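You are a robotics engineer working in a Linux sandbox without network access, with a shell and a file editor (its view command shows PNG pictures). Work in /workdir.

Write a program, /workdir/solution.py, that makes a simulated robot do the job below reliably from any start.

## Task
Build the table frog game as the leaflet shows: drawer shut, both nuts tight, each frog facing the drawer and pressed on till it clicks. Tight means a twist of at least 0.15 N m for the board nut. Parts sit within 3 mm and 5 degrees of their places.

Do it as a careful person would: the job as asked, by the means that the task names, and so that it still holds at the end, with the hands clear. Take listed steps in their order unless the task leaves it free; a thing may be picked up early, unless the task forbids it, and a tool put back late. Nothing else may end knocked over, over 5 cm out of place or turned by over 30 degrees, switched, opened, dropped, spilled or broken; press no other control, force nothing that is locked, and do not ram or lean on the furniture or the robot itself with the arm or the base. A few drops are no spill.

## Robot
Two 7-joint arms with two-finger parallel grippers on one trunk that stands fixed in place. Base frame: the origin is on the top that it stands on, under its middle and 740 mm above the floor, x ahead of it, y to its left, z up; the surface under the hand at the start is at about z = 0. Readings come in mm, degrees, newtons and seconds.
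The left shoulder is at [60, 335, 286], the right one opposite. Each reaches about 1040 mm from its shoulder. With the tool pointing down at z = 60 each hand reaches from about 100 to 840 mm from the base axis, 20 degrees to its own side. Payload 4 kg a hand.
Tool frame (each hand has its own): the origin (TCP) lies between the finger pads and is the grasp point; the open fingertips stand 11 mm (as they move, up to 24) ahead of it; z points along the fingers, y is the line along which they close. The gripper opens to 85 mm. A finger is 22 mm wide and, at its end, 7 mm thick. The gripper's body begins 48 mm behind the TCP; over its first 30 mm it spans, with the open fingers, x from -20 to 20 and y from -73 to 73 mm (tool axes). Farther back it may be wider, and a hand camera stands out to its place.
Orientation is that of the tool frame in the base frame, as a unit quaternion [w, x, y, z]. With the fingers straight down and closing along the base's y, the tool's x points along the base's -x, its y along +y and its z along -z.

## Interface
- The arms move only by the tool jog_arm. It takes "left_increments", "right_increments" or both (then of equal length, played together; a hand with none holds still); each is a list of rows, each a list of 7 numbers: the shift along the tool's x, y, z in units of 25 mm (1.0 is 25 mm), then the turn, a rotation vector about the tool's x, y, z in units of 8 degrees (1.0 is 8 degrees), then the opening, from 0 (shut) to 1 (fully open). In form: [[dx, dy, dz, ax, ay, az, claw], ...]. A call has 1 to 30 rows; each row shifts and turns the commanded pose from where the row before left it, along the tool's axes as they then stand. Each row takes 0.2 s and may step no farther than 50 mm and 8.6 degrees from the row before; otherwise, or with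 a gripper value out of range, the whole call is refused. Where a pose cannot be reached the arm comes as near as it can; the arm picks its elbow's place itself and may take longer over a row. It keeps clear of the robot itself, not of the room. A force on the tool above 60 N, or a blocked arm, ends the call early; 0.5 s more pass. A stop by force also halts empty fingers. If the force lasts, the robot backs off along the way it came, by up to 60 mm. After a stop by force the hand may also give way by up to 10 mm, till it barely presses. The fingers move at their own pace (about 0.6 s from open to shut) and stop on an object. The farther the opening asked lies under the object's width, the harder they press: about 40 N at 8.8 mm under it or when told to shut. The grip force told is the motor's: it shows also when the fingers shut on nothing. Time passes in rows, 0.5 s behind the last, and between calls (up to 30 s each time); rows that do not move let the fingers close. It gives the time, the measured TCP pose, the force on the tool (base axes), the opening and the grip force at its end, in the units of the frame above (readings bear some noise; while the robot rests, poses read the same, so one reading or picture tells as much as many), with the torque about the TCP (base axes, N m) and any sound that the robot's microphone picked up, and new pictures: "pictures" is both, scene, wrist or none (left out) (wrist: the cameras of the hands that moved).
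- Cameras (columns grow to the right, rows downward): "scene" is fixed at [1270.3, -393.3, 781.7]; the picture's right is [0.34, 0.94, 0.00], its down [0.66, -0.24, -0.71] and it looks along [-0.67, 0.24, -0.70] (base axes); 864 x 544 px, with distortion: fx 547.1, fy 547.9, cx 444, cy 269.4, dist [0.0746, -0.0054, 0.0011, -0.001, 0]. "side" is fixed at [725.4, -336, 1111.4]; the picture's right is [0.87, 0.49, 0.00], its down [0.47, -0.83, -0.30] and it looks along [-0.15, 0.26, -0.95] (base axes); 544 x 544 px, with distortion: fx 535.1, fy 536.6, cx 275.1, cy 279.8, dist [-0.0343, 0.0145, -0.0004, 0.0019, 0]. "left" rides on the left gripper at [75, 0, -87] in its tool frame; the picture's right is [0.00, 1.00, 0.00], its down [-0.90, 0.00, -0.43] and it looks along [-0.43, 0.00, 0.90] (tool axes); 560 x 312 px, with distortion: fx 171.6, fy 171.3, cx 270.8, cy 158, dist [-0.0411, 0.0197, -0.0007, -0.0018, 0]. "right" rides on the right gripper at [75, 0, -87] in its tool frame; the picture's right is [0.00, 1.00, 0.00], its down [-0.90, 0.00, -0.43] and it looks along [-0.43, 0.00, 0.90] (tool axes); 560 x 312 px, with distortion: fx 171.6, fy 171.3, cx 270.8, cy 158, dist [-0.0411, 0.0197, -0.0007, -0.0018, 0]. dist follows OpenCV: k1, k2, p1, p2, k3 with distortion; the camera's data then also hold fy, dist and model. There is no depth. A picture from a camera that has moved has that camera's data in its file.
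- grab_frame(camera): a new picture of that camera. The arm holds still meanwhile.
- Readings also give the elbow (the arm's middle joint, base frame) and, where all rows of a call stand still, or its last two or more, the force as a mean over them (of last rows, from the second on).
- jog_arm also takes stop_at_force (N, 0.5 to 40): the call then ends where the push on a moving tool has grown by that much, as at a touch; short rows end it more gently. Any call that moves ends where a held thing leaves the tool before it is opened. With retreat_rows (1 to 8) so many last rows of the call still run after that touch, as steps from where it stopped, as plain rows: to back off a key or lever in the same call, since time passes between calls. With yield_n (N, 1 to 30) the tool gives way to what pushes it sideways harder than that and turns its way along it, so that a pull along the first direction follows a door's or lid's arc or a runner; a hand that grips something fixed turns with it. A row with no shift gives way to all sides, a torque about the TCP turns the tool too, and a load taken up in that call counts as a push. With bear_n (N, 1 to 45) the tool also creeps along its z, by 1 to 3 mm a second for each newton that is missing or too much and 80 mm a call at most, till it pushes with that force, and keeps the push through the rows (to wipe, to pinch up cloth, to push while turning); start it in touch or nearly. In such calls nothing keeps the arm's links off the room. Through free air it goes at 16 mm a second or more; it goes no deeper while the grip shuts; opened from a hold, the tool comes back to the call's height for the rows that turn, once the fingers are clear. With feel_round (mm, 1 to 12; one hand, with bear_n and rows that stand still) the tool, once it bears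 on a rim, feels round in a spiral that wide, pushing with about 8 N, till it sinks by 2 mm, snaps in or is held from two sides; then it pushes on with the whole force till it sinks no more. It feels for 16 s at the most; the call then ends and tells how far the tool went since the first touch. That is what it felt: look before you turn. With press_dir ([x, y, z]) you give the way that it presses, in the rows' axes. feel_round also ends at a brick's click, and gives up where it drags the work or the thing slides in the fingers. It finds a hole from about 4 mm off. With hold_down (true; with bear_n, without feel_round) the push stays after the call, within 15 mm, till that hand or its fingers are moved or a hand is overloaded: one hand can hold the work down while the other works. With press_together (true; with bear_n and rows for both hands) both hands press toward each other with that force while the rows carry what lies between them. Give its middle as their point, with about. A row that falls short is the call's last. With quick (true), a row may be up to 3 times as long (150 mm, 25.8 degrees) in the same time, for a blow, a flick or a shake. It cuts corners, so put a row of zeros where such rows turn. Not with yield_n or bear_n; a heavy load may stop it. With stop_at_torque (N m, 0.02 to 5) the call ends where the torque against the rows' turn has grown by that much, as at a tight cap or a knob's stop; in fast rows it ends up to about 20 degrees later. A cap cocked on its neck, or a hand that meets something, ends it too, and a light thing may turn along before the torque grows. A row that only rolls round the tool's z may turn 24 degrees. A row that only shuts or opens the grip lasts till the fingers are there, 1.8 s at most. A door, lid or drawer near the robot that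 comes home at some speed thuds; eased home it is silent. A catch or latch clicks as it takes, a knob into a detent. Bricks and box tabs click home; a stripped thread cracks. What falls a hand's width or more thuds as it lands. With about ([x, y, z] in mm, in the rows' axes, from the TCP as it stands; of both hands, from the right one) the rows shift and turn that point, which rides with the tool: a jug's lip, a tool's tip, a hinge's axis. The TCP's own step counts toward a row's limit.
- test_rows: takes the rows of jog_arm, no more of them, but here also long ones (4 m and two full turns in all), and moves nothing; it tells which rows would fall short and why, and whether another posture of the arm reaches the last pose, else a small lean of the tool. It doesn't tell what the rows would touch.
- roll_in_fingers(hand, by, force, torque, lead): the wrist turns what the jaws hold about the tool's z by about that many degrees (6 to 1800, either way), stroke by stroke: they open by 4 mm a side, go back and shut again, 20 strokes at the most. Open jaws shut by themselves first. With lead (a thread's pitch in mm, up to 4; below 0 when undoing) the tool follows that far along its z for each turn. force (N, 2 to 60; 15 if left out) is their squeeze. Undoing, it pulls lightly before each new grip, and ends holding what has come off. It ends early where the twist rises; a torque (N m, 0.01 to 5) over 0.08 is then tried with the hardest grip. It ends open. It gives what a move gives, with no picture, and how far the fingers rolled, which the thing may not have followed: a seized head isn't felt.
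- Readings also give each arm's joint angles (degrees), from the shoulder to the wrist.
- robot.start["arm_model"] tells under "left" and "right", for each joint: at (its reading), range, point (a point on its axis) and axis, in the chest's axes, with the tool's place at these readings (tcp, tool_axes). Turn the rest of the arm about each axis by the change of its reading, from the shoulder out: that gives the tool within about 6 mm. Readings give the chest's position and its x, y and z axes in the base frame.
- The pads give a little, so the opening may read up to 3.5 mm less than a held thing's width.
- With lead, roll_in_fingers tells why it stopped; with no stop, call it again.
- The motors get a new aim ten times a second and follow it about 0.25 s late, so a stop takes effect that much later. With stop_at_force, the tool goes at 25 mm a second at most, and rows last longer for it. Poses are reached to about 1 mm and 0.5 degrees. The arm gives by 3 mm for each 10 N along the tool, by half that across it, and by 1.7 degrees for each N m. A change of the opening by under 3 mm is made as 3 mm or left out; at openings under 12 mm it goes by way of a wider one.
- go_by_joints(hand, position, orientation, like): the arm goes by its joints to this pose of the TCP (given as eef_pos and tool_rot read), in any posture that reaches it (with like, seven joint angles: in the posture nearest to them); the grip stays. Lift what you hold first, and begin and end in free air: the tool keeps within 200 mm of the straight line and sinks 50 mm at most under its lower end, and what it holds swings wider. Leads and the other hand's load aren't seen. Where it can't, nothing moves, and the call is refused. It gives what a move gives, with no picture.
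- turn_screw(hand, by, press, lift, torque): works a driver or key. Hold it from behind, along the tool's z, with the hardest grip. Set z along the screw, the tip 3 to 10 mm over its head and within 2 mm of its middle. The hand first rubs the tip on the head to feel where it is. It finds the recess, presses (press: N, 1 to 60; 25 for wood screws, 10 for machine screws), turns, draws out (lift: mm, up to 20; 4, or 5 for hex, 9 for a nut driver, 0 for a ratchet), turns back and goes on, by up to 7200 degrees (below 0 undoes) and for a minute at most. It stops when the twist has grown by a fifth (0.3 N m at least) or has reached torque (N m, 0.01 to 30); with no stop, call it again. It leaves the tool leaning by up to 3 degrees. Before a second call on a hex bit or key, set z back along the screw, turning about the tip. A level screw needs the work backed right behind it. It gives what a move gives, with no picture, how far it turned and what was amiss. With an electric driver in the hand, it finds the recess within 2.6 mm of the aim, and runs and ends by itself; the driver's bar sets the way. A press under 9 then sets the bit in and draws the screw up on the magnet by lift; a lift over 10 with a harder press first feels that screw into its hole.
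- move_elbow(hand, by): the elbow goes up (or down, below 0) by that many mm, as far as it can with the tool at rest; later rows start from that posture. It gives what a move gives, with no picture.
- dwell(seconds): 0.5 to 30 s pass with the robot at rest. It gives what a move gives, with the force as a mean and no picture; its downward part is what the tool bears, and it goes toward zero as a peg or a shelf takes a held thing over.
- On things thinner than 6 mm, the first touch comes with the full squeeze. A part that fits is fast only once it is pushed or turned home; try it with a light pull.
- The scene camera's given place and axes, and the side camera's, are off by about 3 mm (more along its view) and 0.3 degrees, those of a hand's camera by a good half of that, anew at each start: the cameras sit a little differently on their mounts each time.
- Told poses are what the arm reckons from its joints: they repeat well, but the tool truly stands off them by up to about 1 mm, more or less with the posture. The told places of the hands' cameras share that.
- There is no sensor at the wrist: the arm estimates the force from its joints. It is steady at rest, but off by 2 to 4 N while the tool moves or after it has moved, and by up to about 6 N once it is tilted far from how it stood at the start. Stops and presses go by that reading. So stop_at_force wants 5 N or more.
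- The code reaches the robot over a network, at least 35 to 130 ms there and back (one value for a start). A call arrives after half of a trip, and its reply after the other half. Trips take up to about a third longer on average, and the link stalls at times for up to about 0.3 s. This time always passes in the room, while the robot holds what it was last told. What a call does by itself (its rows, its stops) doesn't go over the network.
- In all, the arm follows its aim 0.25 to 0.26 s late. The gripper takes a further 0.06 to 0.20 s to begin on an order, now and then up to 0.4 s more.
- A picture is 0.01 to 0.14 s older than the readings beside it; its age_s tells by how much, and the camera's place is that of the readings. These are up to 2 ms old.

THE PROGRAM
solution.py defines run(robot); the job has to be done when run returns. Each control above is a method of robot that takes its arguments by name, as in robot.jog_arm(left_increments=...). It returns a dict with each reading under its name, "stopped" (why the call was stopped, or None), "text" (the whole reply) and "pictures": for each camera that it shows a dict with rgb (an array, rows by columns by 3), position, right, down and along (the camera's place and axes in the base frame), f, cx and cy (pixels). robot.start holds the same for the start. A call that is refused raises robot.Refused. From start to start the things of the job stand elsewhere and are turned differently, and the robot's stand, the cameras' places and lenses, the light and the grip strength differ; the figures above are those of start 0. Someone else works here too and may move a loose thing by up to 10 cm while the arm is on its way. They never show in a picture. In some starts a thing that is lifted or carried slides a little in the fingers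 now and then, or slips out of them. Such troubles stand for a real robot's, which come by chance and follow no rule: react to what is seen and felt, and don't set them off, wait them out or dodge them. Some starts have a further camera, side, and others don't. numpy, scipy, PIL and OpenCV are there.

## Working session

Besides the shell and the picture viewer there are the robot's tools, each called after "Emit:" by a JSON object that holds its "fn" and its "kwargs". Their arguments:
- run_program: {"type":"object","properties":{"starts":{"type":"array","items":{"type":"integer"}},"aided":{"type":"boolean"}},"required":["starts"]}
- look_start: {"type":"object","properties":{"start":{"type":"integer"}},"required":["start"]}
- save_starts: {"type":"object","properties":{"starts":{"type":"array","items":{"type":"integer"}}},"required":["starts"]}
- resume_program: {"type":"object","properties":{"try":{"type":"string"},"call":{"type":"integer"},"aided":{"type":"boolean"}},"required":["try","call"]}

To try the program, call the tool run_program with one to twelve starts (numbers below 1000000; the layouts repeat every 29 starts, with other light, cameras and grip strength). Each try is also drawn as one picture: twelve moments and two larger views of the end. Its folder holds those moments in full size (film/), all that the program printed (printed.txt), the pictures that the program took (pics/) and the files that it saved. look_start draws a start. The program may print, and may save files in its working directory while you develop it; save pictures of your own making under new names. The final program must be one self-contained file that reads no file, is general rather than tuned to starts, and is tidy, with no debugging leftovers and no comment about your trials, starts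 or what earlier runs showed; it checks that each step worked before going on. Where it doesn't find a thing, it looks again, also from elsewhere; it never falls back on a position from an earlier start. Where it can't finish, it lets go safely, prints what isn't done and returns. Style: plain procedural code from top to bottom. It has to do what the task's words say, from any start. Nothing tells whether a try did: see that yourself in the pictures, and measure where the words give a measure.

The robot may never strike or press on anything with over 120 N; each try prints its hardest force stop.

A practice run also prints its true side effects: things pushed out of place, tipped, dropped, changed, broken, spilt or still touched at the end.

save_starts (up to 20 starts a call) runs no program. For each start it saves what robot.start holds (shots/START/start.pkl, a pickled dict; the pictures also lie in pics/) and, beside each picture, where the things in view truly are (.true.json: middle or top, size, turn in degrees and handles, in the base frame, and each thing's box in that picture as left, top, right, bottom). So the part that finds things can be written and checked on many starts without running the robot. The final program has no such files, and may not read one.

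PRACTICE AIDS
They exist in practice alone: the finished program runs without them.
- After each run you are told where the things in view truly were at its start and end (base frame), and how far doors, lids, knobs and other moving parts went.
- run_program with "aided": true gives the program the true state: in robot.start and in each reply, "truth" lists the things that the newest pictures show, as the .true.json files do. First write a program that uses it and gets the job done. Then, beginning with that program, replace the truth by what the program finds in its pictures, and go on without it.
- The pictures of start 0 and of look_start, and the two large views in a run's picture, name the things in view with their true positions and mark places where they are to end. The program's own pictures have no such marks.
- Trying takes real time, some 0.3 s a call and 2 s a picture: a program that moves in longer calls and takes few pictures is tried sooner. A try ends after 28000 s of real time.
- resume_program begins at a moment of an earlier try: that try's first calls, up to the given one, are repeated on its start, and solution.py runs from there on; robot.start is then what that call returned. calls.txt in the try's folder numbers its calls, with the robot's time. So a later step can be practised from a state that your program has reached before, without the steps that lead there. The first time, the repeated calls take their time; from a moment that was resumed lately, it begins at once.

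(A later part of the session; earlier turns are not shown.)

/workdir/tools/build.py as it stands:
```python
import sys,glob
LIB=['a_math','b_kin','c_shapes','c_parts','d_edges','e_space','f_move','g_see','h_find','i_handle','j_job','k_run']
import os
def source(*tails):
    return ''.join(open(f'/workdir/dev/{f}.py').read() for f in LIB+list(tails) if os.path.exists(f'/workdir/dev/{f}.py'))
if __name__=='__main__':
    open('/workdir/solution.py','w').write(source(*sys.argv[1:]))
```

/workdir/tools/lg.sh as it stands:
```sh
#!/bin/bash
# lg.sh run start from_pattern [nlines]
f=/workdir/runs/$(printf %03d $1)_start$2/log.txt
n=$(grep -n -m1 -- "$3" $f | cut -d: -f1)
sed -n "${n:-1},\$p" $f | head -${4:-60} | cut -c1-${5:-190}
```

View /workdir/runs/026_start12/film.png

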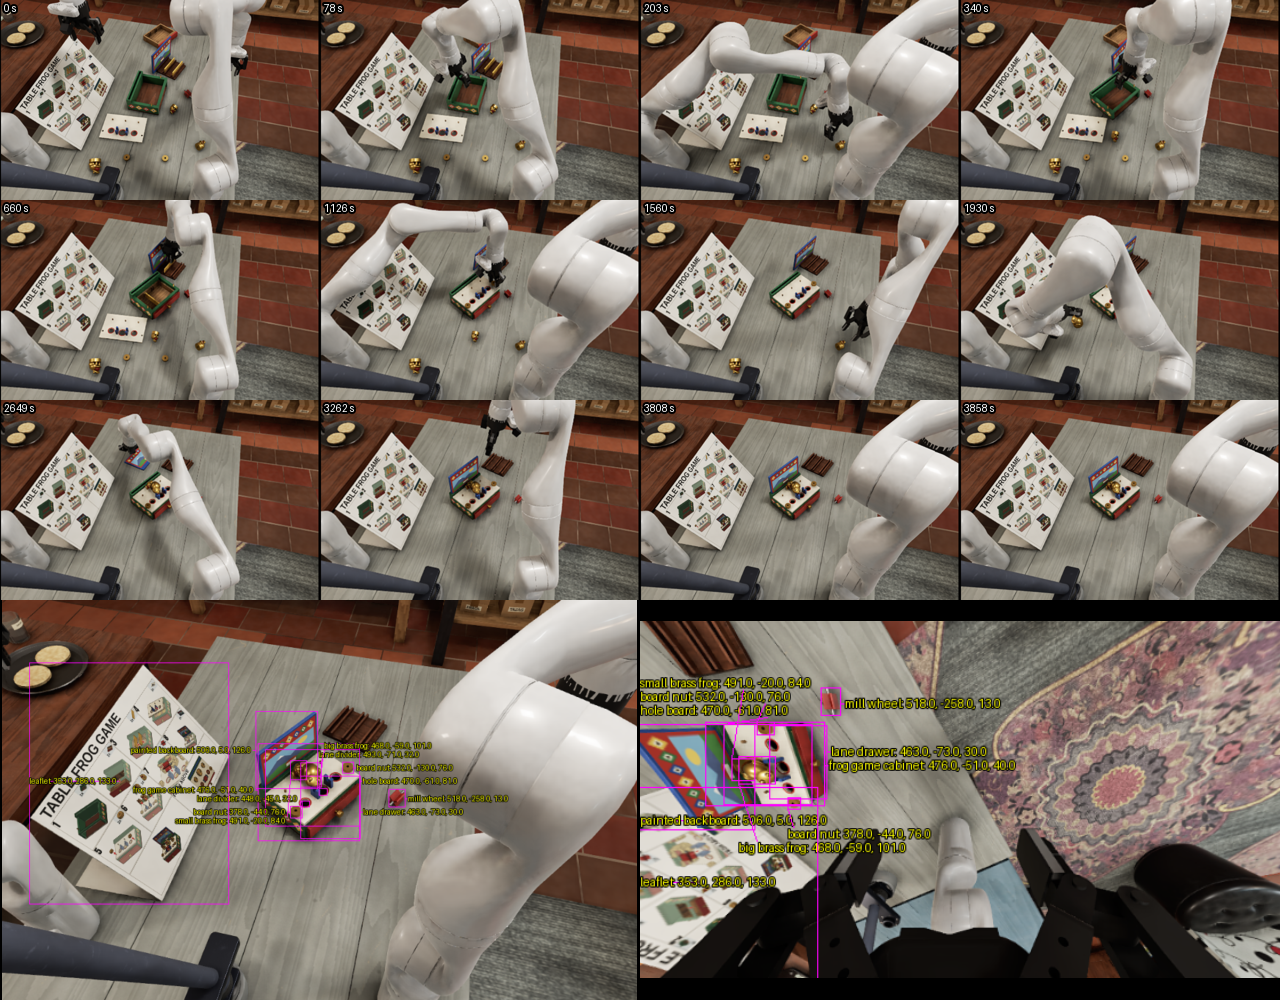

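```bash
cd /workdir && cp -r dev /tmp/dev_bak6 && cat > dev/c1.py <<'EOF'

SEED = 2
CHANCES = {'cabinet': 0.15, 'drawer': 0.35, 'divider': 0.35, 'board': 0.3, 'nut': 0.3, 'small frog': 0.15, 'big frog': 0.15, 'wheel': 0.3, 'backboard': 0.6}
EOF
python3 tools/build.py x_dbg c1 x_drop
```

```text
(no output)
```

Emit:
{"fn": "run_program", "kwargs": {"starts": [16,17,18,19,20,21], "aided": true}}

```text
start 16: the program ran to its end; ended at 2071 s after 769 calls; force stops 0; side effects: none; picture: runs/027_start16/film.png
truly, at the start (base frame, mm): frog game cabinet middle [458.0, -9.0, 40.0], turned 1.0 degrees; lane drawer middle [906.0, -42.0, 19.0], turned -143.0 degrees; lane divider middle [703.0, -142.0, 26.0], turned 16.0 degrees; lane divider middle [689.0, -94.0, 26.0], turned 16.0 degrees; painted backboard middle [675.0, -46.0, 74.0], turned 16.0 degrees; hole board middle [237.0, 18.0, 19.0], turned 4.0 degrees; mill wheel middle [346.0, -146.0, 13.0], turned -97.0 degrees; board nut middle [184.0, -212.0, 7.0], turned -21.0 degrees; board nut middle [66.0, 116.0, 7.0], turned -75.0 degrees; big brass frog middle [63.0, -93.0, 28.0], turned 11.0 degrees; small brass frog middle [248.0, -127.0, 14.0], turned 10.0 degrees; small brass frog middle [98.0, 171.0, 14.0], turned -67.0 degrees; leaflet middle [479.0, 243.0, 133.0], turned -7.0 degrees; board holder middle [689.0, -94.0, 11.0], turned 16.0 degrees
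truly, at the end (base frame, mm): frog game cabinet middle [397.0, -33.0, 40.0], turned -105.0 degrees; lane drawer middle [372.0, -27.0, 30.0], turned -105.0 degrees; lane divider middle [395.0, -6.0, 32.0], turned -15.0 degrees; lane divider middle [382.0, -57.0, 32.0], turned 165.0 degrees; painted backboard middle [458.0, -48.0, 126.0], turned -105.0 degrees; hole board middle [385.0, -30.0, 81.0], turned -104.0 degrees; mill wheel middle [358.0, -23.0, 91.0], turned 76.0 degrees; board nut middle [379.0, 63.0, 76.0], turned -138.0 degrees; board nut middle [334.0, -107.0, 76.0], turned 140.0 degrees; big brass frog middle [415.0, -37.0, 98.0], turned -104.0 degrees; small brass frog middle [430.0, 21.0, 92.0], turned -105.0 degrees; small brass frog middle [401.0, -95.0, 92.0], turned -106.0 degrees; leaflet middle [479.0, 243.0, 133.0], turned -7.0 degrees
the drawer slipped out of the fingers
dropped
dropped
the board had to be drawn into the open
dropped
dropped
dropped
The game is built.

start 17: the program ran to its end; ended at 2334 s after 928 calls; force stops 0; side effects: none; picture: runs/027_start17/film.png
truly, at the start (base frame, mm): frog game cabinet middle [415.0, -108.0, 40.0], turned -12.0 degrees; lane drawer middle [859.0, -113.0, 19.0], turned -46.0 degrees; lane divider middle [624.0, -180.0, 26.0], turned -4.0 degrees; lane divider middle [628.0, -130.0, 26.0], turned -4.0 degrees; painted backboard middle [632.0, -81.0, 74.0], turned -4.0 degrees; hole board middle [320.0, 91.0, 19.0], turned -3.0 degrees; mill wheel middle [362.0, -277.0, 13.0], turned -140.0 degrees; board nut middle [134.0, 0.0, 7.0], turned 52.0 degrees; board nut middle [47.0, -206.0, 7.0], turned 46.0 degrees; big brass frog middle [146.0, -114.0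, 19.0], turned 148.0 degrees; small brass frog middle [250.0, -116.0, 14.0], turned -109.0 degrees; small brass frog middle [-21.0, -128.0, 14.0], turned -123.0 degrees; leaflet middle [406.0, 292.0, 133.0], turned -2.0 degrees; board holder middle [628.0, -130.0, 11.0], turned -4.0 degrees
truly, at the end (base frame, mm): frog game cabinet middle [401.0, -104.0, 40.0], turned -16.0 degrees; lane drawer middle [393.0, -128.0, 30.0], turned -16.0 degrees; lane divider middle [423.0, -119.0, 32.0], turned 74.0 degrees; painted backboard middle [419.0, -43.0, 126.0], turned -16.0 degrees; hole board middle [398.0, -115.0, 81.0], turned -16.0 degrees; mill wheel middle [390.0, -142.0, 91.0], turned -16.0 degrees; board nut middle [473.0, -169.0, 76.0], turned -34.0 degrees; board nut middle [304.0, -119.0, 77.0], turned 23.0 degrees; big brass frog middle [407.0, -86.0, 98.0], turned -17.0 degrees; small brass frog middle [464.0, -103.0, 92.0], turned -15.0 degrees; small brass frog middle [349.0, -69.0, 92.0], turned -17.0 degrees; leaflet middle [406.0, 292.0, 133.0], turned -2.0 degrees
dropped
the drawer doesn't go into the cabinet
the drawer doesn't go into the cabinet
no free way for the left arm
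no free way for the left arm
no free way for the left arm
no free way for the left arm
no free way for the left arm
no free way for the left arm
stopped in row 3 (left hand): the force on the too
the board isn't where it was
dropped
dropped
dropped
The game is built.

start 18: the program ran to its end; ended at 2387 s after 1036 calls; force stops 0; side effects: none; picture: runs/027_start18/film.png
truly, at the start (base frame, mm): frog game cabinet middle [467.0, 86.0, 40.0], turned 20.0 degrees; lane drawer middle [880.0, -200.0, 19.0], turned 80.0 degrees; lane divider middle [619.0, -174.0, 26.0], turned -26.0 degrees; lane divider middle [641.0, -129.0, 26.0], turned -26.0 degrees; painted backboard middle [663.0, -84.0, 74.0], turned -26.0 degrees; hole board middle [229.0, 84.0, 19.0], turned -114.0 degrees; mill wheel middle [129.0, -235.0, 13.0], turned -62.0 degrees; board nut middle [200.0, -112.0, 7.0], turned 57.0 degrees; board nut middle [72.0, -38.0, 7.0], turned -10.0 degrees; big brass frog middle [221.0, -224.0, 19.0], turned 114.0 degrees; small brass frog middle [473.0, -203.0, 14.0], turned -27.0 degrees; small brass frog middle [323.0, -109.0, 14.0], turned 127.0 degrees; leaflet middle [441.0, 344.0, 133.0], turned -1.0 degrees; board holder middle [641.0, -129.0, 11.0], turned -26.0 degrees
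truly, at the end (base frame, mm): frog game cabinet middle [424.0, 99.0, 40.0], turned 91.0 degrees; lane drawer middle [451.0, 100.0, 30.0], turned 91.0 degrees; lane divider middle [433.0, 126.0, 32.0], turned -179.0 degrees; painted backboard middle [361.0, 98.0, 126.0], turned 91.0 degrees; hole board middle [437.0, 99.0, 81.0], turned 91.0 degrees; mill wheel middle [464.0, 100.0, 91.0], turned -90.0 degrees; board nut middle [467.0, 12.0, 76.0], turned 131.0 degrees; board nut middle [464.0, 188.0, 76.0], turned 66.0 degrees; big brass frog middle [406.0, 99.0, 98.0], turned 91.0 degrees; small brass frog middle [405.0, 159.0, 92.0], turned 90.0 degrees; small brass frog middle [406.0, 39.0, 92.0], turned 91.0 degrees; leaflet middle [441.0, 344.0, 133.0], turned -1.0 degrees
dropped
no free way for the left arm
dropped
the backboard had to be drawn into the open
the backboard had to be stood up
the backboard had to be stood up
the backboard had to be stood up
the backboard had to be stood up
the backboard had to be stood up
The game is built.

start 19: the program ran to its end; ended at 2599 s after 965 calls; force stops 0; side effects: none; picture: runs/027_start19/film.png
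truly, at the start (base frame, mm): frog game cabinet middle [428.0, -238.0, 40.0], turned -153.0 degrees; lane drawer middle [889.0, -156.0, 19.0], turned 107.0 degrees; lane divider middle [690.0, -34.0, 26.0], turned -10.0 degrees; lane divider middle [699.0, 15.0, 26.0], turned -10.0 degrees; painted backboard middle [707.0, 65.0, 74.0], turned -10.0 degrees; hole board middle [333.0, -12.0, 19.0], turned 8.0 degrees; mill wheel middle [640.0, -141.0, 13.0], turned -70.0 degrees; board nut middle [466.0, 20.0, 7.0], turned 0.0 degrees; board nut middle [199.0, 37.0, 7.0], turned 1.0 degrees; big brass frog middle [193.0, -139.0, 19.0], turned -27.0 degrees; small brass frog middle [266.0, -187.0, 14.0], turned -54.0 degrees; small brass frog middle [531.0, 66.0, 14.0], turned -95.0 degrees; leaflet middle [502.0, 238.0, 133.0], turned -1.0 degrees; board holder middle [699.0, 15.0, 11.0], turned -10.0 degrees
truly, at the end (base frame, mm): frog game cabinet middle [465.0, -204.0, 40.0], turned 46.0 degrees; lane drawer middle [484.0, -223.0, 30.0], turned 46.0 degrees; lane divider middle [454.0, -230.0, 32.0], turned 136.0 degrees; painted backboard middle [752.0, -229.0, 16.0], turned 117.0 degrees; hole board middle [474.0, -213.0, 81.0], turned 46.0 degrees; mill wheel middle [494.0, -231.0, 91.0], turned -134.0 degrees; board nut middle [433.0, -296.0, 76.0], turned 45.0 degrees; board nut middle [556.0, -171.0, 76.0], turned 30.0 degrees; big brass frog middle [452.0, -192.0, 98.0], turned 46.0 degrees; small brass frog middle [493.0, -148.0, 92.0], turned 47.0 degrees; small brass frog middle [410.0, -234.0, 92.0], turned 47.0 degrees
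the drawer slipped out of the fingers
the fingers didn't get hold of the wheel
the wheel isn't where it was
the fingers didn't get hold of the wheel
the fingers didn't get hold of the backboard
the cabinet isn't where it was
the backboard slipped out of the fingers
Not finished: the cabinet isn't to be seen. Not in place: backboard.

start 20: the program ran to its end; ended at 1839 s after 673 calls; force stops 0; side effects: none; picture: runs/027_start20/film.png
truly, at the start (base frame, mm): frog game cabinet middle [417.0, -17.0, 40.0], turned 14.0 degrees; lane drawer middle [898.0, -73.0, 19.0], turned -103.0 degrees; lane divider middle [680.0, 4.0, 26.0], turned -27.0 degrees; lane divider middle [703.0, 48.0, 26.0], turned -27.0 degrees; painted backboard middle [726.0, 93.0, 74.0], turned -27.0 degrees; hole board middle [195.0, 42.0, 19.0], turned 0.0 degrees; mill wheel middle [109.0, -76.0, 13.0], turned -66.0 degrees; board nut middle [6.0, -153.0, 7.0], turned -72.0 degrees; board nut middle [169.0, 216.0, 7.0], turned 118.0 degrees; big brass frog middle [237.0, -151.0, 19.0], turned -39.0 degrees; small brass frog middle [148.0, -273.0, 14.0], turned -60.0 degrees; small brass frog middle [85.0, -171.0, 14.0], turned 173.0 degrees; leaflet middle [435.0, 324.0, 133.0], turned -9.0 degrees; board holder middle [703.0, 48.0, 11.0], turned -27.0 degrees
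truly, at the end (base frame, mm): frog game cabinet middle [416.0, -17.0, 40.0], turned 13.0 degrees; lane drawer middle [423.0, -42.0, 30.0], turned 13.0 degrees; lane divider middle [393.0, -31.0, 32.0], turned 103.0 degrees; lane divider middle [444.0, -19.0, 32.0], turned 103.0 degrees; painted backboard middle [402.0, 44.0, 126.0], turned 13.0 degrees; hole board middle [419.0, -29.0, 81.0], turned 13.0 degrees; mill wheel middle [425.0, -55.0, 91.0], turned -166.0 degrees; board nut middle [340.0, -78.0, 76.0], turned -71.0 degrees; board nut middle [512.0, -38.0, 76.0], turned 114.0 degrees; big brass frog middle [412.0, 1.0, 98.0], turned 13.0 degrees; small brass frog middle [470.0, 15.0, 92.0], turned 13.0 degrees; small brass frog middle [353.0, -12.0, 92.0], turned 12.0 degrees; leaflet middle [435.0, 324.0, 133.0], turned -9.0 degrees
dropped
dropped
the small frog 1 slipped out of the fingers
the small frog 2 has moved
the wheel isn't where it was
dropped
The game is built.

start 21: the program ran to its end; ended at 2555 s after 1026 calls; force stops 0; side effects: none; picture: runs/027_start21/film.png
truly, at the start (base frame, mm): frog game cabinet middle [449.0, -215.0, 40.0], turned 101.0 degrees; lane drawer middle [884.0, -178.0, 19.0], turned 55.0 degrees; lane divider middle [624.0, -154.0, 26.0], turned -24.0 degrees; lane divider middle [644.0, -109.0, 26.0], turned -24.0 degrees; painted backboard middle [664.0, -63.0, 74.0], turned -24.0 degrees; hole board middle [373.0, 26.0, 19.0], turned -33.0 degrees; mill wheel middle [72.0, -188.0, 13.0], turned 177.0 degrees; board nut middle [155.0, -258.0, 7.0], turned 67.0 degrees; board nut middle [136.0, 128.0, 7.0], turned -33.0 degrees; big brass frog middle [245.0, -226.0, 19.0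], turned 121.0 degrees; small brass frog middle [145.0, -126.0, 14.0], turned 129.0 degrees; small brass frog middle [206.0, -32.0, 14.0], turned -87.0 degrees; board holder middle [644.0, -109.0, 11.0], turned -24.0 degrees; leaflet middle [418.0, 292.0, 133.0], turned 1.0 degrees
truly, at the end (base frame, mm): frog game cabinet middle [425.0, -99.0, 40.0], turned -150.0 degrees; lane drawer middle [412.0, -77.0, 30.0], turned -150.0 degrees; painted backboard middle [457.0, -153.0, 126.0], turned -150.0 degrees; hole board middle [419.0, -89.0, 81.0], turned -150.0 degrees; mill wheel middle [404.0, -66.0, 91.0], turned 30.0 degrees; board nut middle [479.0, -19.0, 76.0], turned -98.0 degrees; board nut middle [327.0, -107.0, 76.0], turned 157.0 degrees; big brass frog middle [435.0, -115.0, 98.0], turned -150.0 degrees; small brass frog middle [487.0, -86.0, 92.0], turned -149.0 degrees; small brass frog middle [383.0, -146.0, 92.0], turned -150.0 degrees; leaflet middle [418.0, 292.0, 133.0], turned 1.0 degrees
dropped
the drawer slipped out of the fingers
dropped
dropped
dropped
the small frog 2 isn't where it was
dropped
dropped
the wheel doesn't go into the board
the wheel doesn't go into the board
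the wheel doesn't go into the board
dropped
The game is built.
```

```bash
cd /workdir; tools/lg.sh 27 19 'checkpoint wheel' 75 200
```

```text
1796.5 c689 == checkpoint wheel cpu 255 pics 199
1796.5 c689 fetch backboard 11 5 ['31', '43', '44']
1796.5 c689 pick backboard ('backboard', 'right', 1) 31 [707.3 64.1 9.0 | yaw -10.1 tilt 0.1] [673.7 70.1 128.9 | yaw 169.9 tilt 15.1]
1800.3 c692   locate holder 0.66 [-0.25 0.25 0.03 | 0.06 0.09 0.04]  1 ERR -0.7 -0.9 -1.0 y-0.1 t0.0
1800.3 c692   locate backboard 0.88 [0.27 -1.14 -0.20 | -9.22 -0.11 -0.26]  1 ERR -0.2 -0.8 -2.0 y-0.4 t0.2
1800.3 c693     <jog_arm> {} right hand out of reach, approached as far as the arm can: row 3 (row 3: joint 4 at its end (1 is at the shoulder); short by 8.0 mm and 2.0 degrees)
1806.1 c694   grasp [2.88 -1.70 1.59 | -0.10 -0.38 0.29] opening 23.9 of 8 0.0
1807.1 c696     <jog_arm> {} right hand out of reach, approached as far as the arm can: row 1 (row 1: joint 4 at its end (1 is at the shoulder); short by 14.0 mm and 0.0 degrees)
1807.8 c696 TROUBLE the fingers didn't get hold of the backboard
1811.8 c698     <go_by_joints> {'hand': 'right'} stopped (right hand): the held thing left the tool; the commanded pose is now the measured one
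1813.3 c698   off the way [42.7 49.8 12.4 70.   7.  57.8 99.1] [-25.95  -6.03   0.75  89.57   0.08  96.45  -3.29]
1833.5 c705   locate holder 0.05 [0.12 -1.37 1.09 | -0.04 -0.03 -6.74]  2 ERR! 61.1 155.8 0.1 y32.2 t0.0
1833.5 c705   locate holder 0.05 [0.12 -1.37 1.09 | -0.04 -0.03 -6.74]  2 ERR! 61.1 155.8 0.1 y32.2 t0.0
1833.5 c705   locate holder 0.05 [-0.12 0.97 0.99 | -0.05 -0.02 6.11]  1 ERR! 61.3 158.1 0.0 y45.0 t0.0
1833.5 c705   locate holder 0.04 [-0.09 -1.26 1.05 | -0.04 -0.02 -6.71]  1 ERR! 61.0 155.9 0.1 y32.2 t0.0
1851.7 c711   best backboard [('1.11 0.66', '[694.0 -137.0 9.5 | yaw 130.7 tilt 9.2]'), ('0.57 0.44', '[618.3 -219.2 6.2 | yaw 138.3 tilt 87.8]')] ERR! -2.0 -2.6 -1.3 y179.7 t0.2
1888.5 c720   best backboard [('1.21 0.84', '[695.6 -135.5 9.1 | yaw 130.9 tilt 9.4]'), ('0.59 0.44', '[694.1 -105.8 -0.6 | yaw -49.3 tilt 0.1]')] ERR! -0.4 -0.8 -1.7 y179.9 t0.4
1888.5 c720 fetch backboard 11 4 ['44', '66', '69']
1888.5 c720 pick backboard ('backboard', 'right', 2) 44 [695.6 -135.5 9.1 | yaw -49.1 tilt 9.4] [685.7 -94.6 126.0 | yaw 136.3 tilt 31.2]
1896.5 c723   locate backboard 0.93 [0.28 0.50 0.16 | 0.16 -0.25 -0.11]  1 ERR -0.1 -0.5 -1.6 y-0.1 t0.2
1902.4 c727   grasp [0.02 -0.28 -0.68 | -0.07 -0.34 -0.09] opening 8.1 of 8 41.8
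1906.6 c729   held backboard 0.48 [-0.41 -0.11 0.75 | -0.04 3.54 0.80] 1 ERR! 10.6 -9.0 25.2 y-1.3 t2.0
1908.4 c730     REFUSED go_by_joints it found no way there; nothing moved {'position': array([ 453. , -127.3,  342.8]), 'orientation': array([ 0.2, -0.5,  0.8,  0.1]), 'like': array([  16.4,    3. ,  
1908.4 c730     REFUSED go_by_joints it found no way there; nothing moved {'position': array([ 590.9, -111.4,  316.6]), 'orientation': array([0. , 1. , 0.1, 0.1]), 'like': array([25.5, 31.5,  2.5, 62.
1932.0 c736   watch True [-8.41 223.53 131.20 | 124.14 -1.98 3.63]
1932.0 c737   locate cabinet 0.30 [-0.65 4.70 0.42 | 0.04 -0.05 -0.38]  1 ERR! 57.1 79.2 -0.1 y13.3 t0.0
1932.0 c737 TROUBLE the cabinet isn't where it was
1950.0 c742   locate cabinet 0.18 [-3.78 -0.21 0.70 | 0.03 -0.02 -1.42]  2 ERR! 59.7 74.0 0.1 y12.3 t0.0
1950.0 c742   locate cabinet 0.18 [-3.78 -0.21 0.70 | 0.03 -0.02 -1.42]  2 ERR! 59.7 74.0 0.1 y12.3 t0.0
1950.0 c742   locate cabinet 0.21 [-1.55 -0.70 0.79 | 0.02 -0.03 -6.17]  1 ERR! 61.3 75.7 0.2 y7.6 t0.0
1950.0 c742   locate cabinet 0.16 [-4.13 -0.24 0.61 | 0.04 -0.05 -1.57]  1 ERR! 59.6 73.7 0.1 y12.2 t0.0
1976.2 c748   best cabinet [('0.91 0.73', '[463.8 -205.7 0.2 | yaw 45.6 tilt 0.2]'), ('0.38 0.41', '[303.3 -127.8 83.1 | yaw 4.1 tilt 87.9]'), ('0.27 0.30', '[709.2 -177.1 104.6 | yaw -49.7 tilt 89.4]
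2002.6 c754   best cabinet [('0.58 0.51', '[678.2 -103.3 115.5 | yaw -125.4 tilt 78.4]'), ('0.40 0.22', '[474.3 -206.9 -0.2 | yaw 51.0 tilt 0.0]'), ('0.12 0.24', '[422.1 -127.7 133.0 | yaw 17.4 tilt 8
2043.5 c770   far cabinet 0.68 0.58 [462.5 -202.5 -2.1 | yaw 45.9 tilt 0.1]
2058.8 c775   near cabinet 0.00 0.00 [462.5 -202.5 -2.1 | yaw 45.9 tilt 0.1]
2074.0 c781   best cabinet [('0.90 0.72', '[463.7 -205.6 0.5 | yaw 45.6 tilt 0.1]'), ('0.30 0.32', '[322.1 -133.7 103.9 | yaw -98.0 tilt 77.3]'), ('0.27 0.28', '[700.3 -154.7 121.0 | yaw -50.1 tilt 86
2101.8 c787   best cabinet [('0.49 0.31', '[474.7 -217.4 0.0 | yaw 45.4 tilt 0.0]'), ('0.47 0.41', '[669.5 -70.5 107.0 | yaw -112.3 tilt 51.6]'), ('0.16 0.26', '[430.8 -122.8 126.6 | yaw 17.0 tilt 84.
2131.3 c793   best cabinet [('0.57 0.44', '[458.3 -211.4 0.1 | yaw 45.5 tilt 0.0]'), ('0.36 0.21', '[559.3 -132.9 27.1 | yaw 178.0 tilt 23.2]')] ERR! -6.7 -7.4 0.1 y-0.5 t0.0
2154.3 c799   best cabinet [('0.51 0.33', '[475.7 -216.8 0.0 | yaw 45.3 tilt 0.0]'), ('0.47 0.47', '[510.9 46.1 85.1 | yaw -77.4 tilt 43.1]'), ('0.23 0.24', '[569.5 -93.0 86.7 | yaw -21.3 tilt 64.3]')
2194.2 c815   far cabinet 0.68 0.53 [462.0 -206.8 -0.6 | yaw 46.0 tilt 0.1]
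2210.2 c820   near cabinet 0.00 0.00 [462.0 -206.8 -0.6 | yaw 46.0 tilt 0.1]
2229.3 c829     <go_by_joints> {'hand': 'right'} heard: thud / stopped (right hand): the held thing left the tool; the commanded pose is now the measured one
2231.9 c829 TROUBLE the backboard slipped out of the fingers
2266.2 c841   best cabinet [('0.41 0.32', '[661.3 -160.7 6.1 | yaw 131.1 tilt 8.5]')] ERR! 190.4 43.5 5.7 y85.1 t8.5
2299.4 c857   far cabinet 0.69 0.58 [459.9 -205.4 -2.5 | yaw 46.0 tilt 0.1]
2314.7 c862   near cabinet 0.00 0.00 [459.9 -205.4 -2.5 | yaw 46.0 tilt 0.1]
2349.7 c873   best cabinet [('0.38 0.31', '[650.6 -178.4 14.2 | yaw 132.3 tilt 17.2]')] ERR! 195.3 32.4 12.4 y86.3 t17.2
2383.3 c889   far cabinet 0.68 0.57 [464.4 -205.2 -0.0 | yaw 45.3 tilt 0.2]
2397.3 c893   near cabinet 0.00 0.00 [464.4 -205.2 -0.0 | yaw 45.3 tilt 0.2]
2443.1 c912   far cabinet 0.71 0.58 [464.9 -204.9 0.0 | yaw 45.8 tilt 0.1]
2457.3 c916   near cabinet 0.00 0.00 [464.9 -204.9 0.0 | yaw 45.8 tilt 0.1]
2498.2 c933   far cabinet 0.77 0.65 [462.4 -202.6 1.5 | yaw 45.8 tilt 0.1]
2512.1 c937   near cabinet 0.00 0.00 [462.4 -202.6 1.5 | yaw 45.8 tilt 0.1]
2532.2 c941   off the way [ 92.8  -0.8  -1.7  85.6   4.2 104.6 -25. ] [162.71 -36.82   2.61 112.44   1.62 104.35  79.78]
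2561.5 c948   off the way [ 94.9  -0.8   0.4  85.6   4.3 104.5 -25. ] [162.48 -36.79   2.6  112.44   1.61 104.32  80.  ]
2577.4 c954   far cabinet 0.70 0.58 [465.0 -204.8 0.0 | yaw 45.8 tilt 0.1]
2591.5 c958   near cabinet 0.00 0.00 [465.0 -204.8 0.0 | yaw 45.8 tilt 0.1]
```

View /workdir/runs/027_start19/film.png

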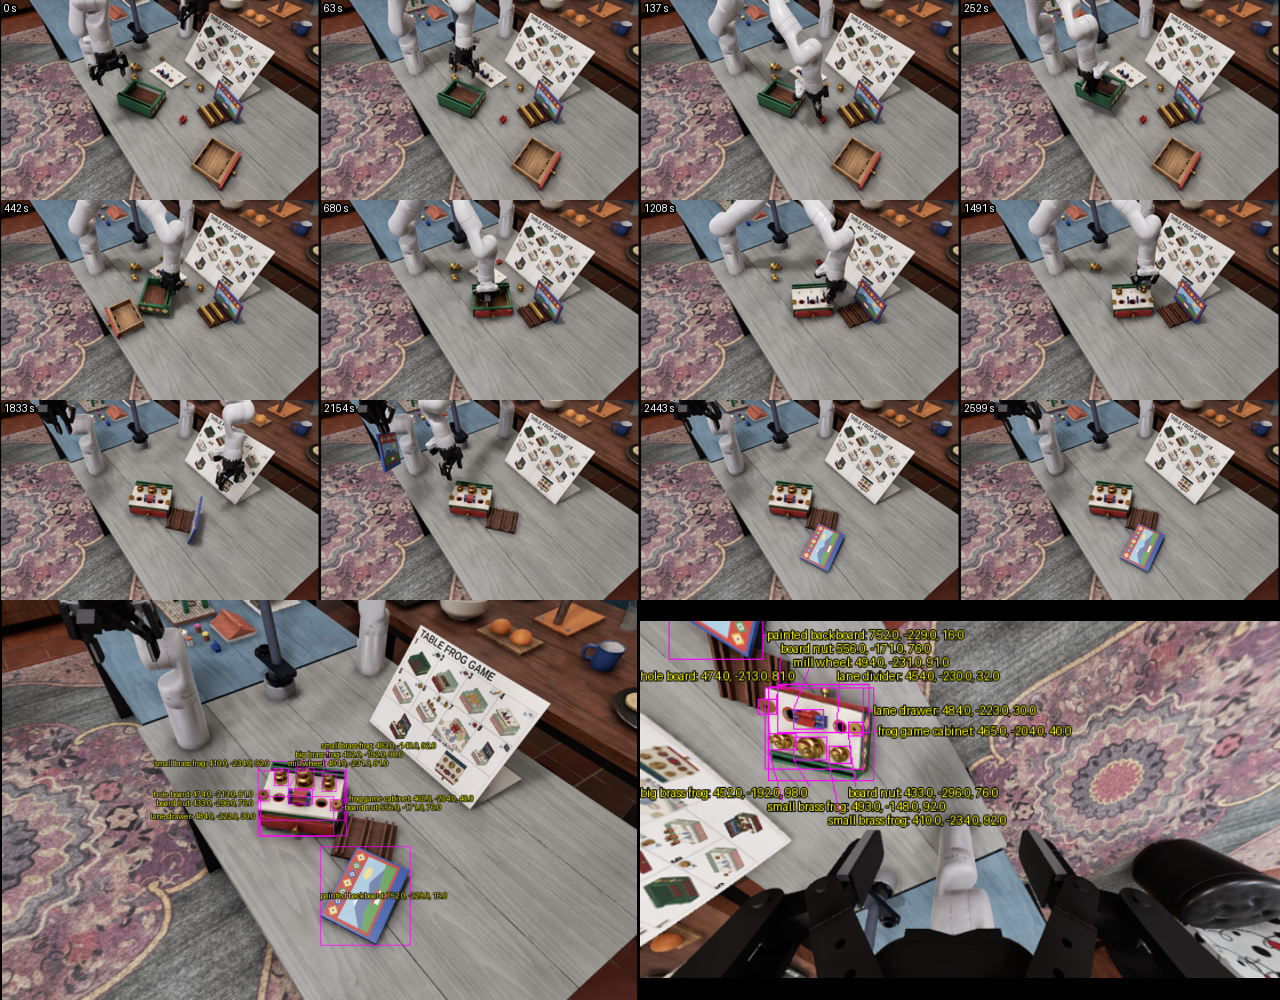

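```bash
cd /workdir && ls -l --time-style=full-iso runs/027_start*/log.txt runs/027_start*/ck_survey.pkl | awk '{print $7,$9}'; tools/lg.sh 27 17 'DROPPING' 130 175 | grep -v "witness\|  held\|locate cabinet 0.[789]" | head -100
```

```text
07:03:56.263300742 runs/027_start16/ck_survey.pkl
07:44:59.492702814 runs/027_start16/log.txt
07:03:51.470777975 runs/027_start17/ck_survey.pkl
07:52:52.088722748 runs/027_start17/log.txt
07:04:02.136599167 runs/027_start18/ck_survey.pkl
07:48:17.300711158 runs/027_start18/log.txt
07:03:41.245798011 runs/027_start19/ck_survey.pkl
07:56:44.956732570 runs/027_start19/log.txt
07:03:12.492240735 runs/027_start20/ck_survey.pkl
07:38:36.944686679 runs/027_start20/log.txt
07:03:52.800580276 runs/027_start21/ck_survey.pkl
07:55:45.412730058 runs/027_start21/log.txt
 344.6 c121 DROPPING drawer [685.0 92.5 170.7 | yaw 105.0 tilt 0.7]
 344.6 c122     <jog_arm> {} heard: thud
 347.3 c123 TROUBLE dropped
 369.5 c130   best drawer [('1.38 0.92', '[690.0 98.4 -0.4 | yaw 105.2 tilt 0.4]'), ('1.38 0.93', '[690.1 98.4 -0.3 | yaw 105.2 tilt 0.1]')] ERR 0.1 0.3 -0.4 y0.2 t0.4
 389.9 c136   best drawer [('1.38 0.94', '[690.1 98.2 -0.4 | yaw 105.2 tilt 0.1]'), ('1.36 0.94', '[690.1 98.2 -0.4 | yaw 105.2 tilt 0.2]')] ERR 0.1 0.2 -0.4 y0.2 t0.1
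 389.9 c136 workplace [400.0 -100.0 0.0 | yaw -15.0 tilt 0.0] move ['wheel'] ['79']
 389.9 c136 stopover wheel [270.0 -20.0 0.0 | yaw 149.8 tilt 0.0]
 389.9 c136 pick wheel ('wheel', 'right', 16) 21 [362.9 -275.3 0.1 | yaw 38.4 tilt 0.0] [366.9 -272.1 29.8 | yaw 38.4 tilt 20.0]
 415.4 c140   locate wheel 0.69 [-0.47 -0.06 -0.55 | 0.02 0.02 0.78]  1 ERR 0.5 1.3 -0.7 y-0.8 t0.0
 420.6 c144   grasp [0.06 -0.30 0.40 | 0.31 0.21 -0.10] opening 25.2 of 25.4 48.9
 430.4 c151   set down wheel [-0.33 0.00 -0.05 | 0.28 -0.02 0.26] [-1.7, -0.3, 4.2]
 433.6 c154   locate wheel 0.77 [1.01 -0.34 -0.31 | 0.00 0.00 0.37]  1 ERR 0.6 1.6 -0.6 y0.4 t0.0
 433.6 c154 workplace [400.0 -100.0 0.0 | yaw -15.0 tilt 0.0] move [] ['54']
 433.6 c154 fetch cabinet 18 18 ['21', '23', '24']
 433.6 c154 pick cabinet ('cabinet', 'right', 5) 21 [524.9 50.2 -0.2 | yaw 104.8 tilt 0.1] [464.1 34.1 75.1 | yaw 104.8 tilt 0.1]
 449.5 c161   grasp [0.52 -0.36 0.79 | 0.31 -0.40 0.04] opening 24.1 of 24 48.7
 466.9 c170     <jog_arm> {'stop_at_force': 7} stopped in row 6 (right hand): touch
 469.0 c170   set down cabinet [-0.07 -0.00 3.28 | 0.23 -0.05 -0.19] [-1.0, -0.3, -13.3]
 471.7 c173 workplace [400.3 -101.7 0.0 | yaw -15.5 tilt 0.0] stay [] ['7']
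 471.7 c173 fetch drawer 16 2 ['116', '117']
 471.7 c173 pick drawer ('drawer', 'left', 63) 116 [690.1 98.2 -0.4 | yaw 105.2 tilt 0.1] [725.5 134.7 40.5 | yaw 105.2 tilt 0.1]
 491.2 c178   locate drawer 0.91 [-0.43 -0.35 -0.06 | 0.01 0.05 -0.02]  1 ERR 0.6 -0.1 -0.4 y0.2 t0.0
 496.5 c182   grasp [-0.79 0.27 -0.25 | 0.18 0.25 0.04] opening 28.8 of 28.7 48.6
 516.9 c192   watch True [-1.78 366.09 179.34 | 129.66 0.04 0.34]
 516.9 c194   aim [1.24 -0.21 56.01 | -0.30 0.12 -0.30]
 520.4 c197   aim [0.11 0.71 -0.37 | -0.07 -0.10 0.30]
 521.9 c200   aim [-3.97 0.26 12.53 | 0.26 0.24 -5.21]
 523.7 c203   aim [-0.49 0.96 0.58 | -0.37 0.09 0.02]
 530.3 c207   slid [0.29 1.64 -1.11 | 0.94 0.31 -0.10] [-1.4, -1.0, -2.4]
 535.9 c210   slid [0.51 -62.00 -1.08 | 0.71 0.29 -0.16] [-0.7, -1.2, -3.6]
 539.2 c211 TROUBLE the drawer doesn't go into the cabinet
 539.2 c211 fetch drawer 16 1 ['47']
 545.3 c213   off the way [-17.3  -3.2   8.8  70.    0.4 113.1  -3.5] [-25.95  -6.03   0.75  89.62   0.08  96.4   -3.3 ]
 558.2 c219   watch True [-0.55 365.89 176.63 | 129.25 0.03 0.15]
 558.2 c221   aim [0.40 -1.80 55.53 | -0.33 -0.02 0.01]
 561.6 c224   aim [0.74 0.93 0.21 | -0.15 -0.48 0.06]
 563.1 c227   aim [-4.63 0.16 12.64 | 0.09 0.37 -4.99]
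 565.2 c230   aim [0.51 0.35 0.30 | -0.02 -0.07 0.11]
 571.1 c234   slid [0.12 1.69 -0.65 | 0.48 0.34 -0.12] [-1.2, -0.5, -2.0]
 571.1 c235     <jog_arm> {'stop_at_force': 12} left hand out of reach, approached as far as the arm can: row 2 (row 2: the arm would meet the other arm; short by 3.0 mm and 0
 572.7 c237   slid [0.32 -61.41 -0.87 | 0.69 0.42 -0.27] [-0.7, -0.3, -1.9]
 576.1 c238 TROUBLE the drawer doesn't go into the cabinet
 576.1 c238 fetch drawer 16 1 ['48']
 582.2 c240   off the way [-16.3  -3.4   9.7  70.2   0.5 112.8  -4. ] [-25.95  -6.03   0.75  89.62   0.08  96.4   -3.3 ]
 595.0 c246   watch True [-1.35 365.27 177.03 | 129.34 0.08 -0.23]
 595.0 c248   aim [0.62 -2.17 55.56 | -0.42 -0.08 -0.12]
 598.4 c251   aim [0.38 0.82 0.39 | -0.20 -0.58 -0.02]
 599.8 c254   aim [-3.83 0.52 11.99 | -0.10 0.23 -5.03]
 602.4 c257   aim [0.19 -1.30 0.20 | 0.17 -0.12 0.41]
 609.0 c261   slid [0.11 2.16 -0.26 | 0.36 0.03 -0.15] [0.2, -1.0, -3.1]
 615.0 c264   slid [0.01 0.70 0.07 | -0.04 -0.05 -0.07] [0.8, -0.6, -2.5]
```

```bash
cd /workdir && grep -n "no way" runs/027_start17/log.txt | head -3; awk '$1>850' runs/027_start17/log.txt | grep -v "witness\|locate cabinet 0.[789]" | grep -B14 -A50 -m1 "no way" | cut -c1-220
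```

```text
181: 618.1 c268   no way [ 78.7  60.7  55.9  57.9 -47.4  80.7 -18.3] [-26.    -6.01   0.75  89.6    0.08  96.41  -3.25]
182: 618.1 c268   no way [ 78.7  60.7  55.9  57.9 -47.4  80.7 -18.3] [-26.    -6.01   0.75  89.6    0.08  96.41  -3.25]
183: 618.1 c268   no way [ 78.7  60.7  55.9  57.9 -47.4  80.7 -18.3] [-26.    -6.01   0.75  89.6    0.08  96.41  -3.25]
```

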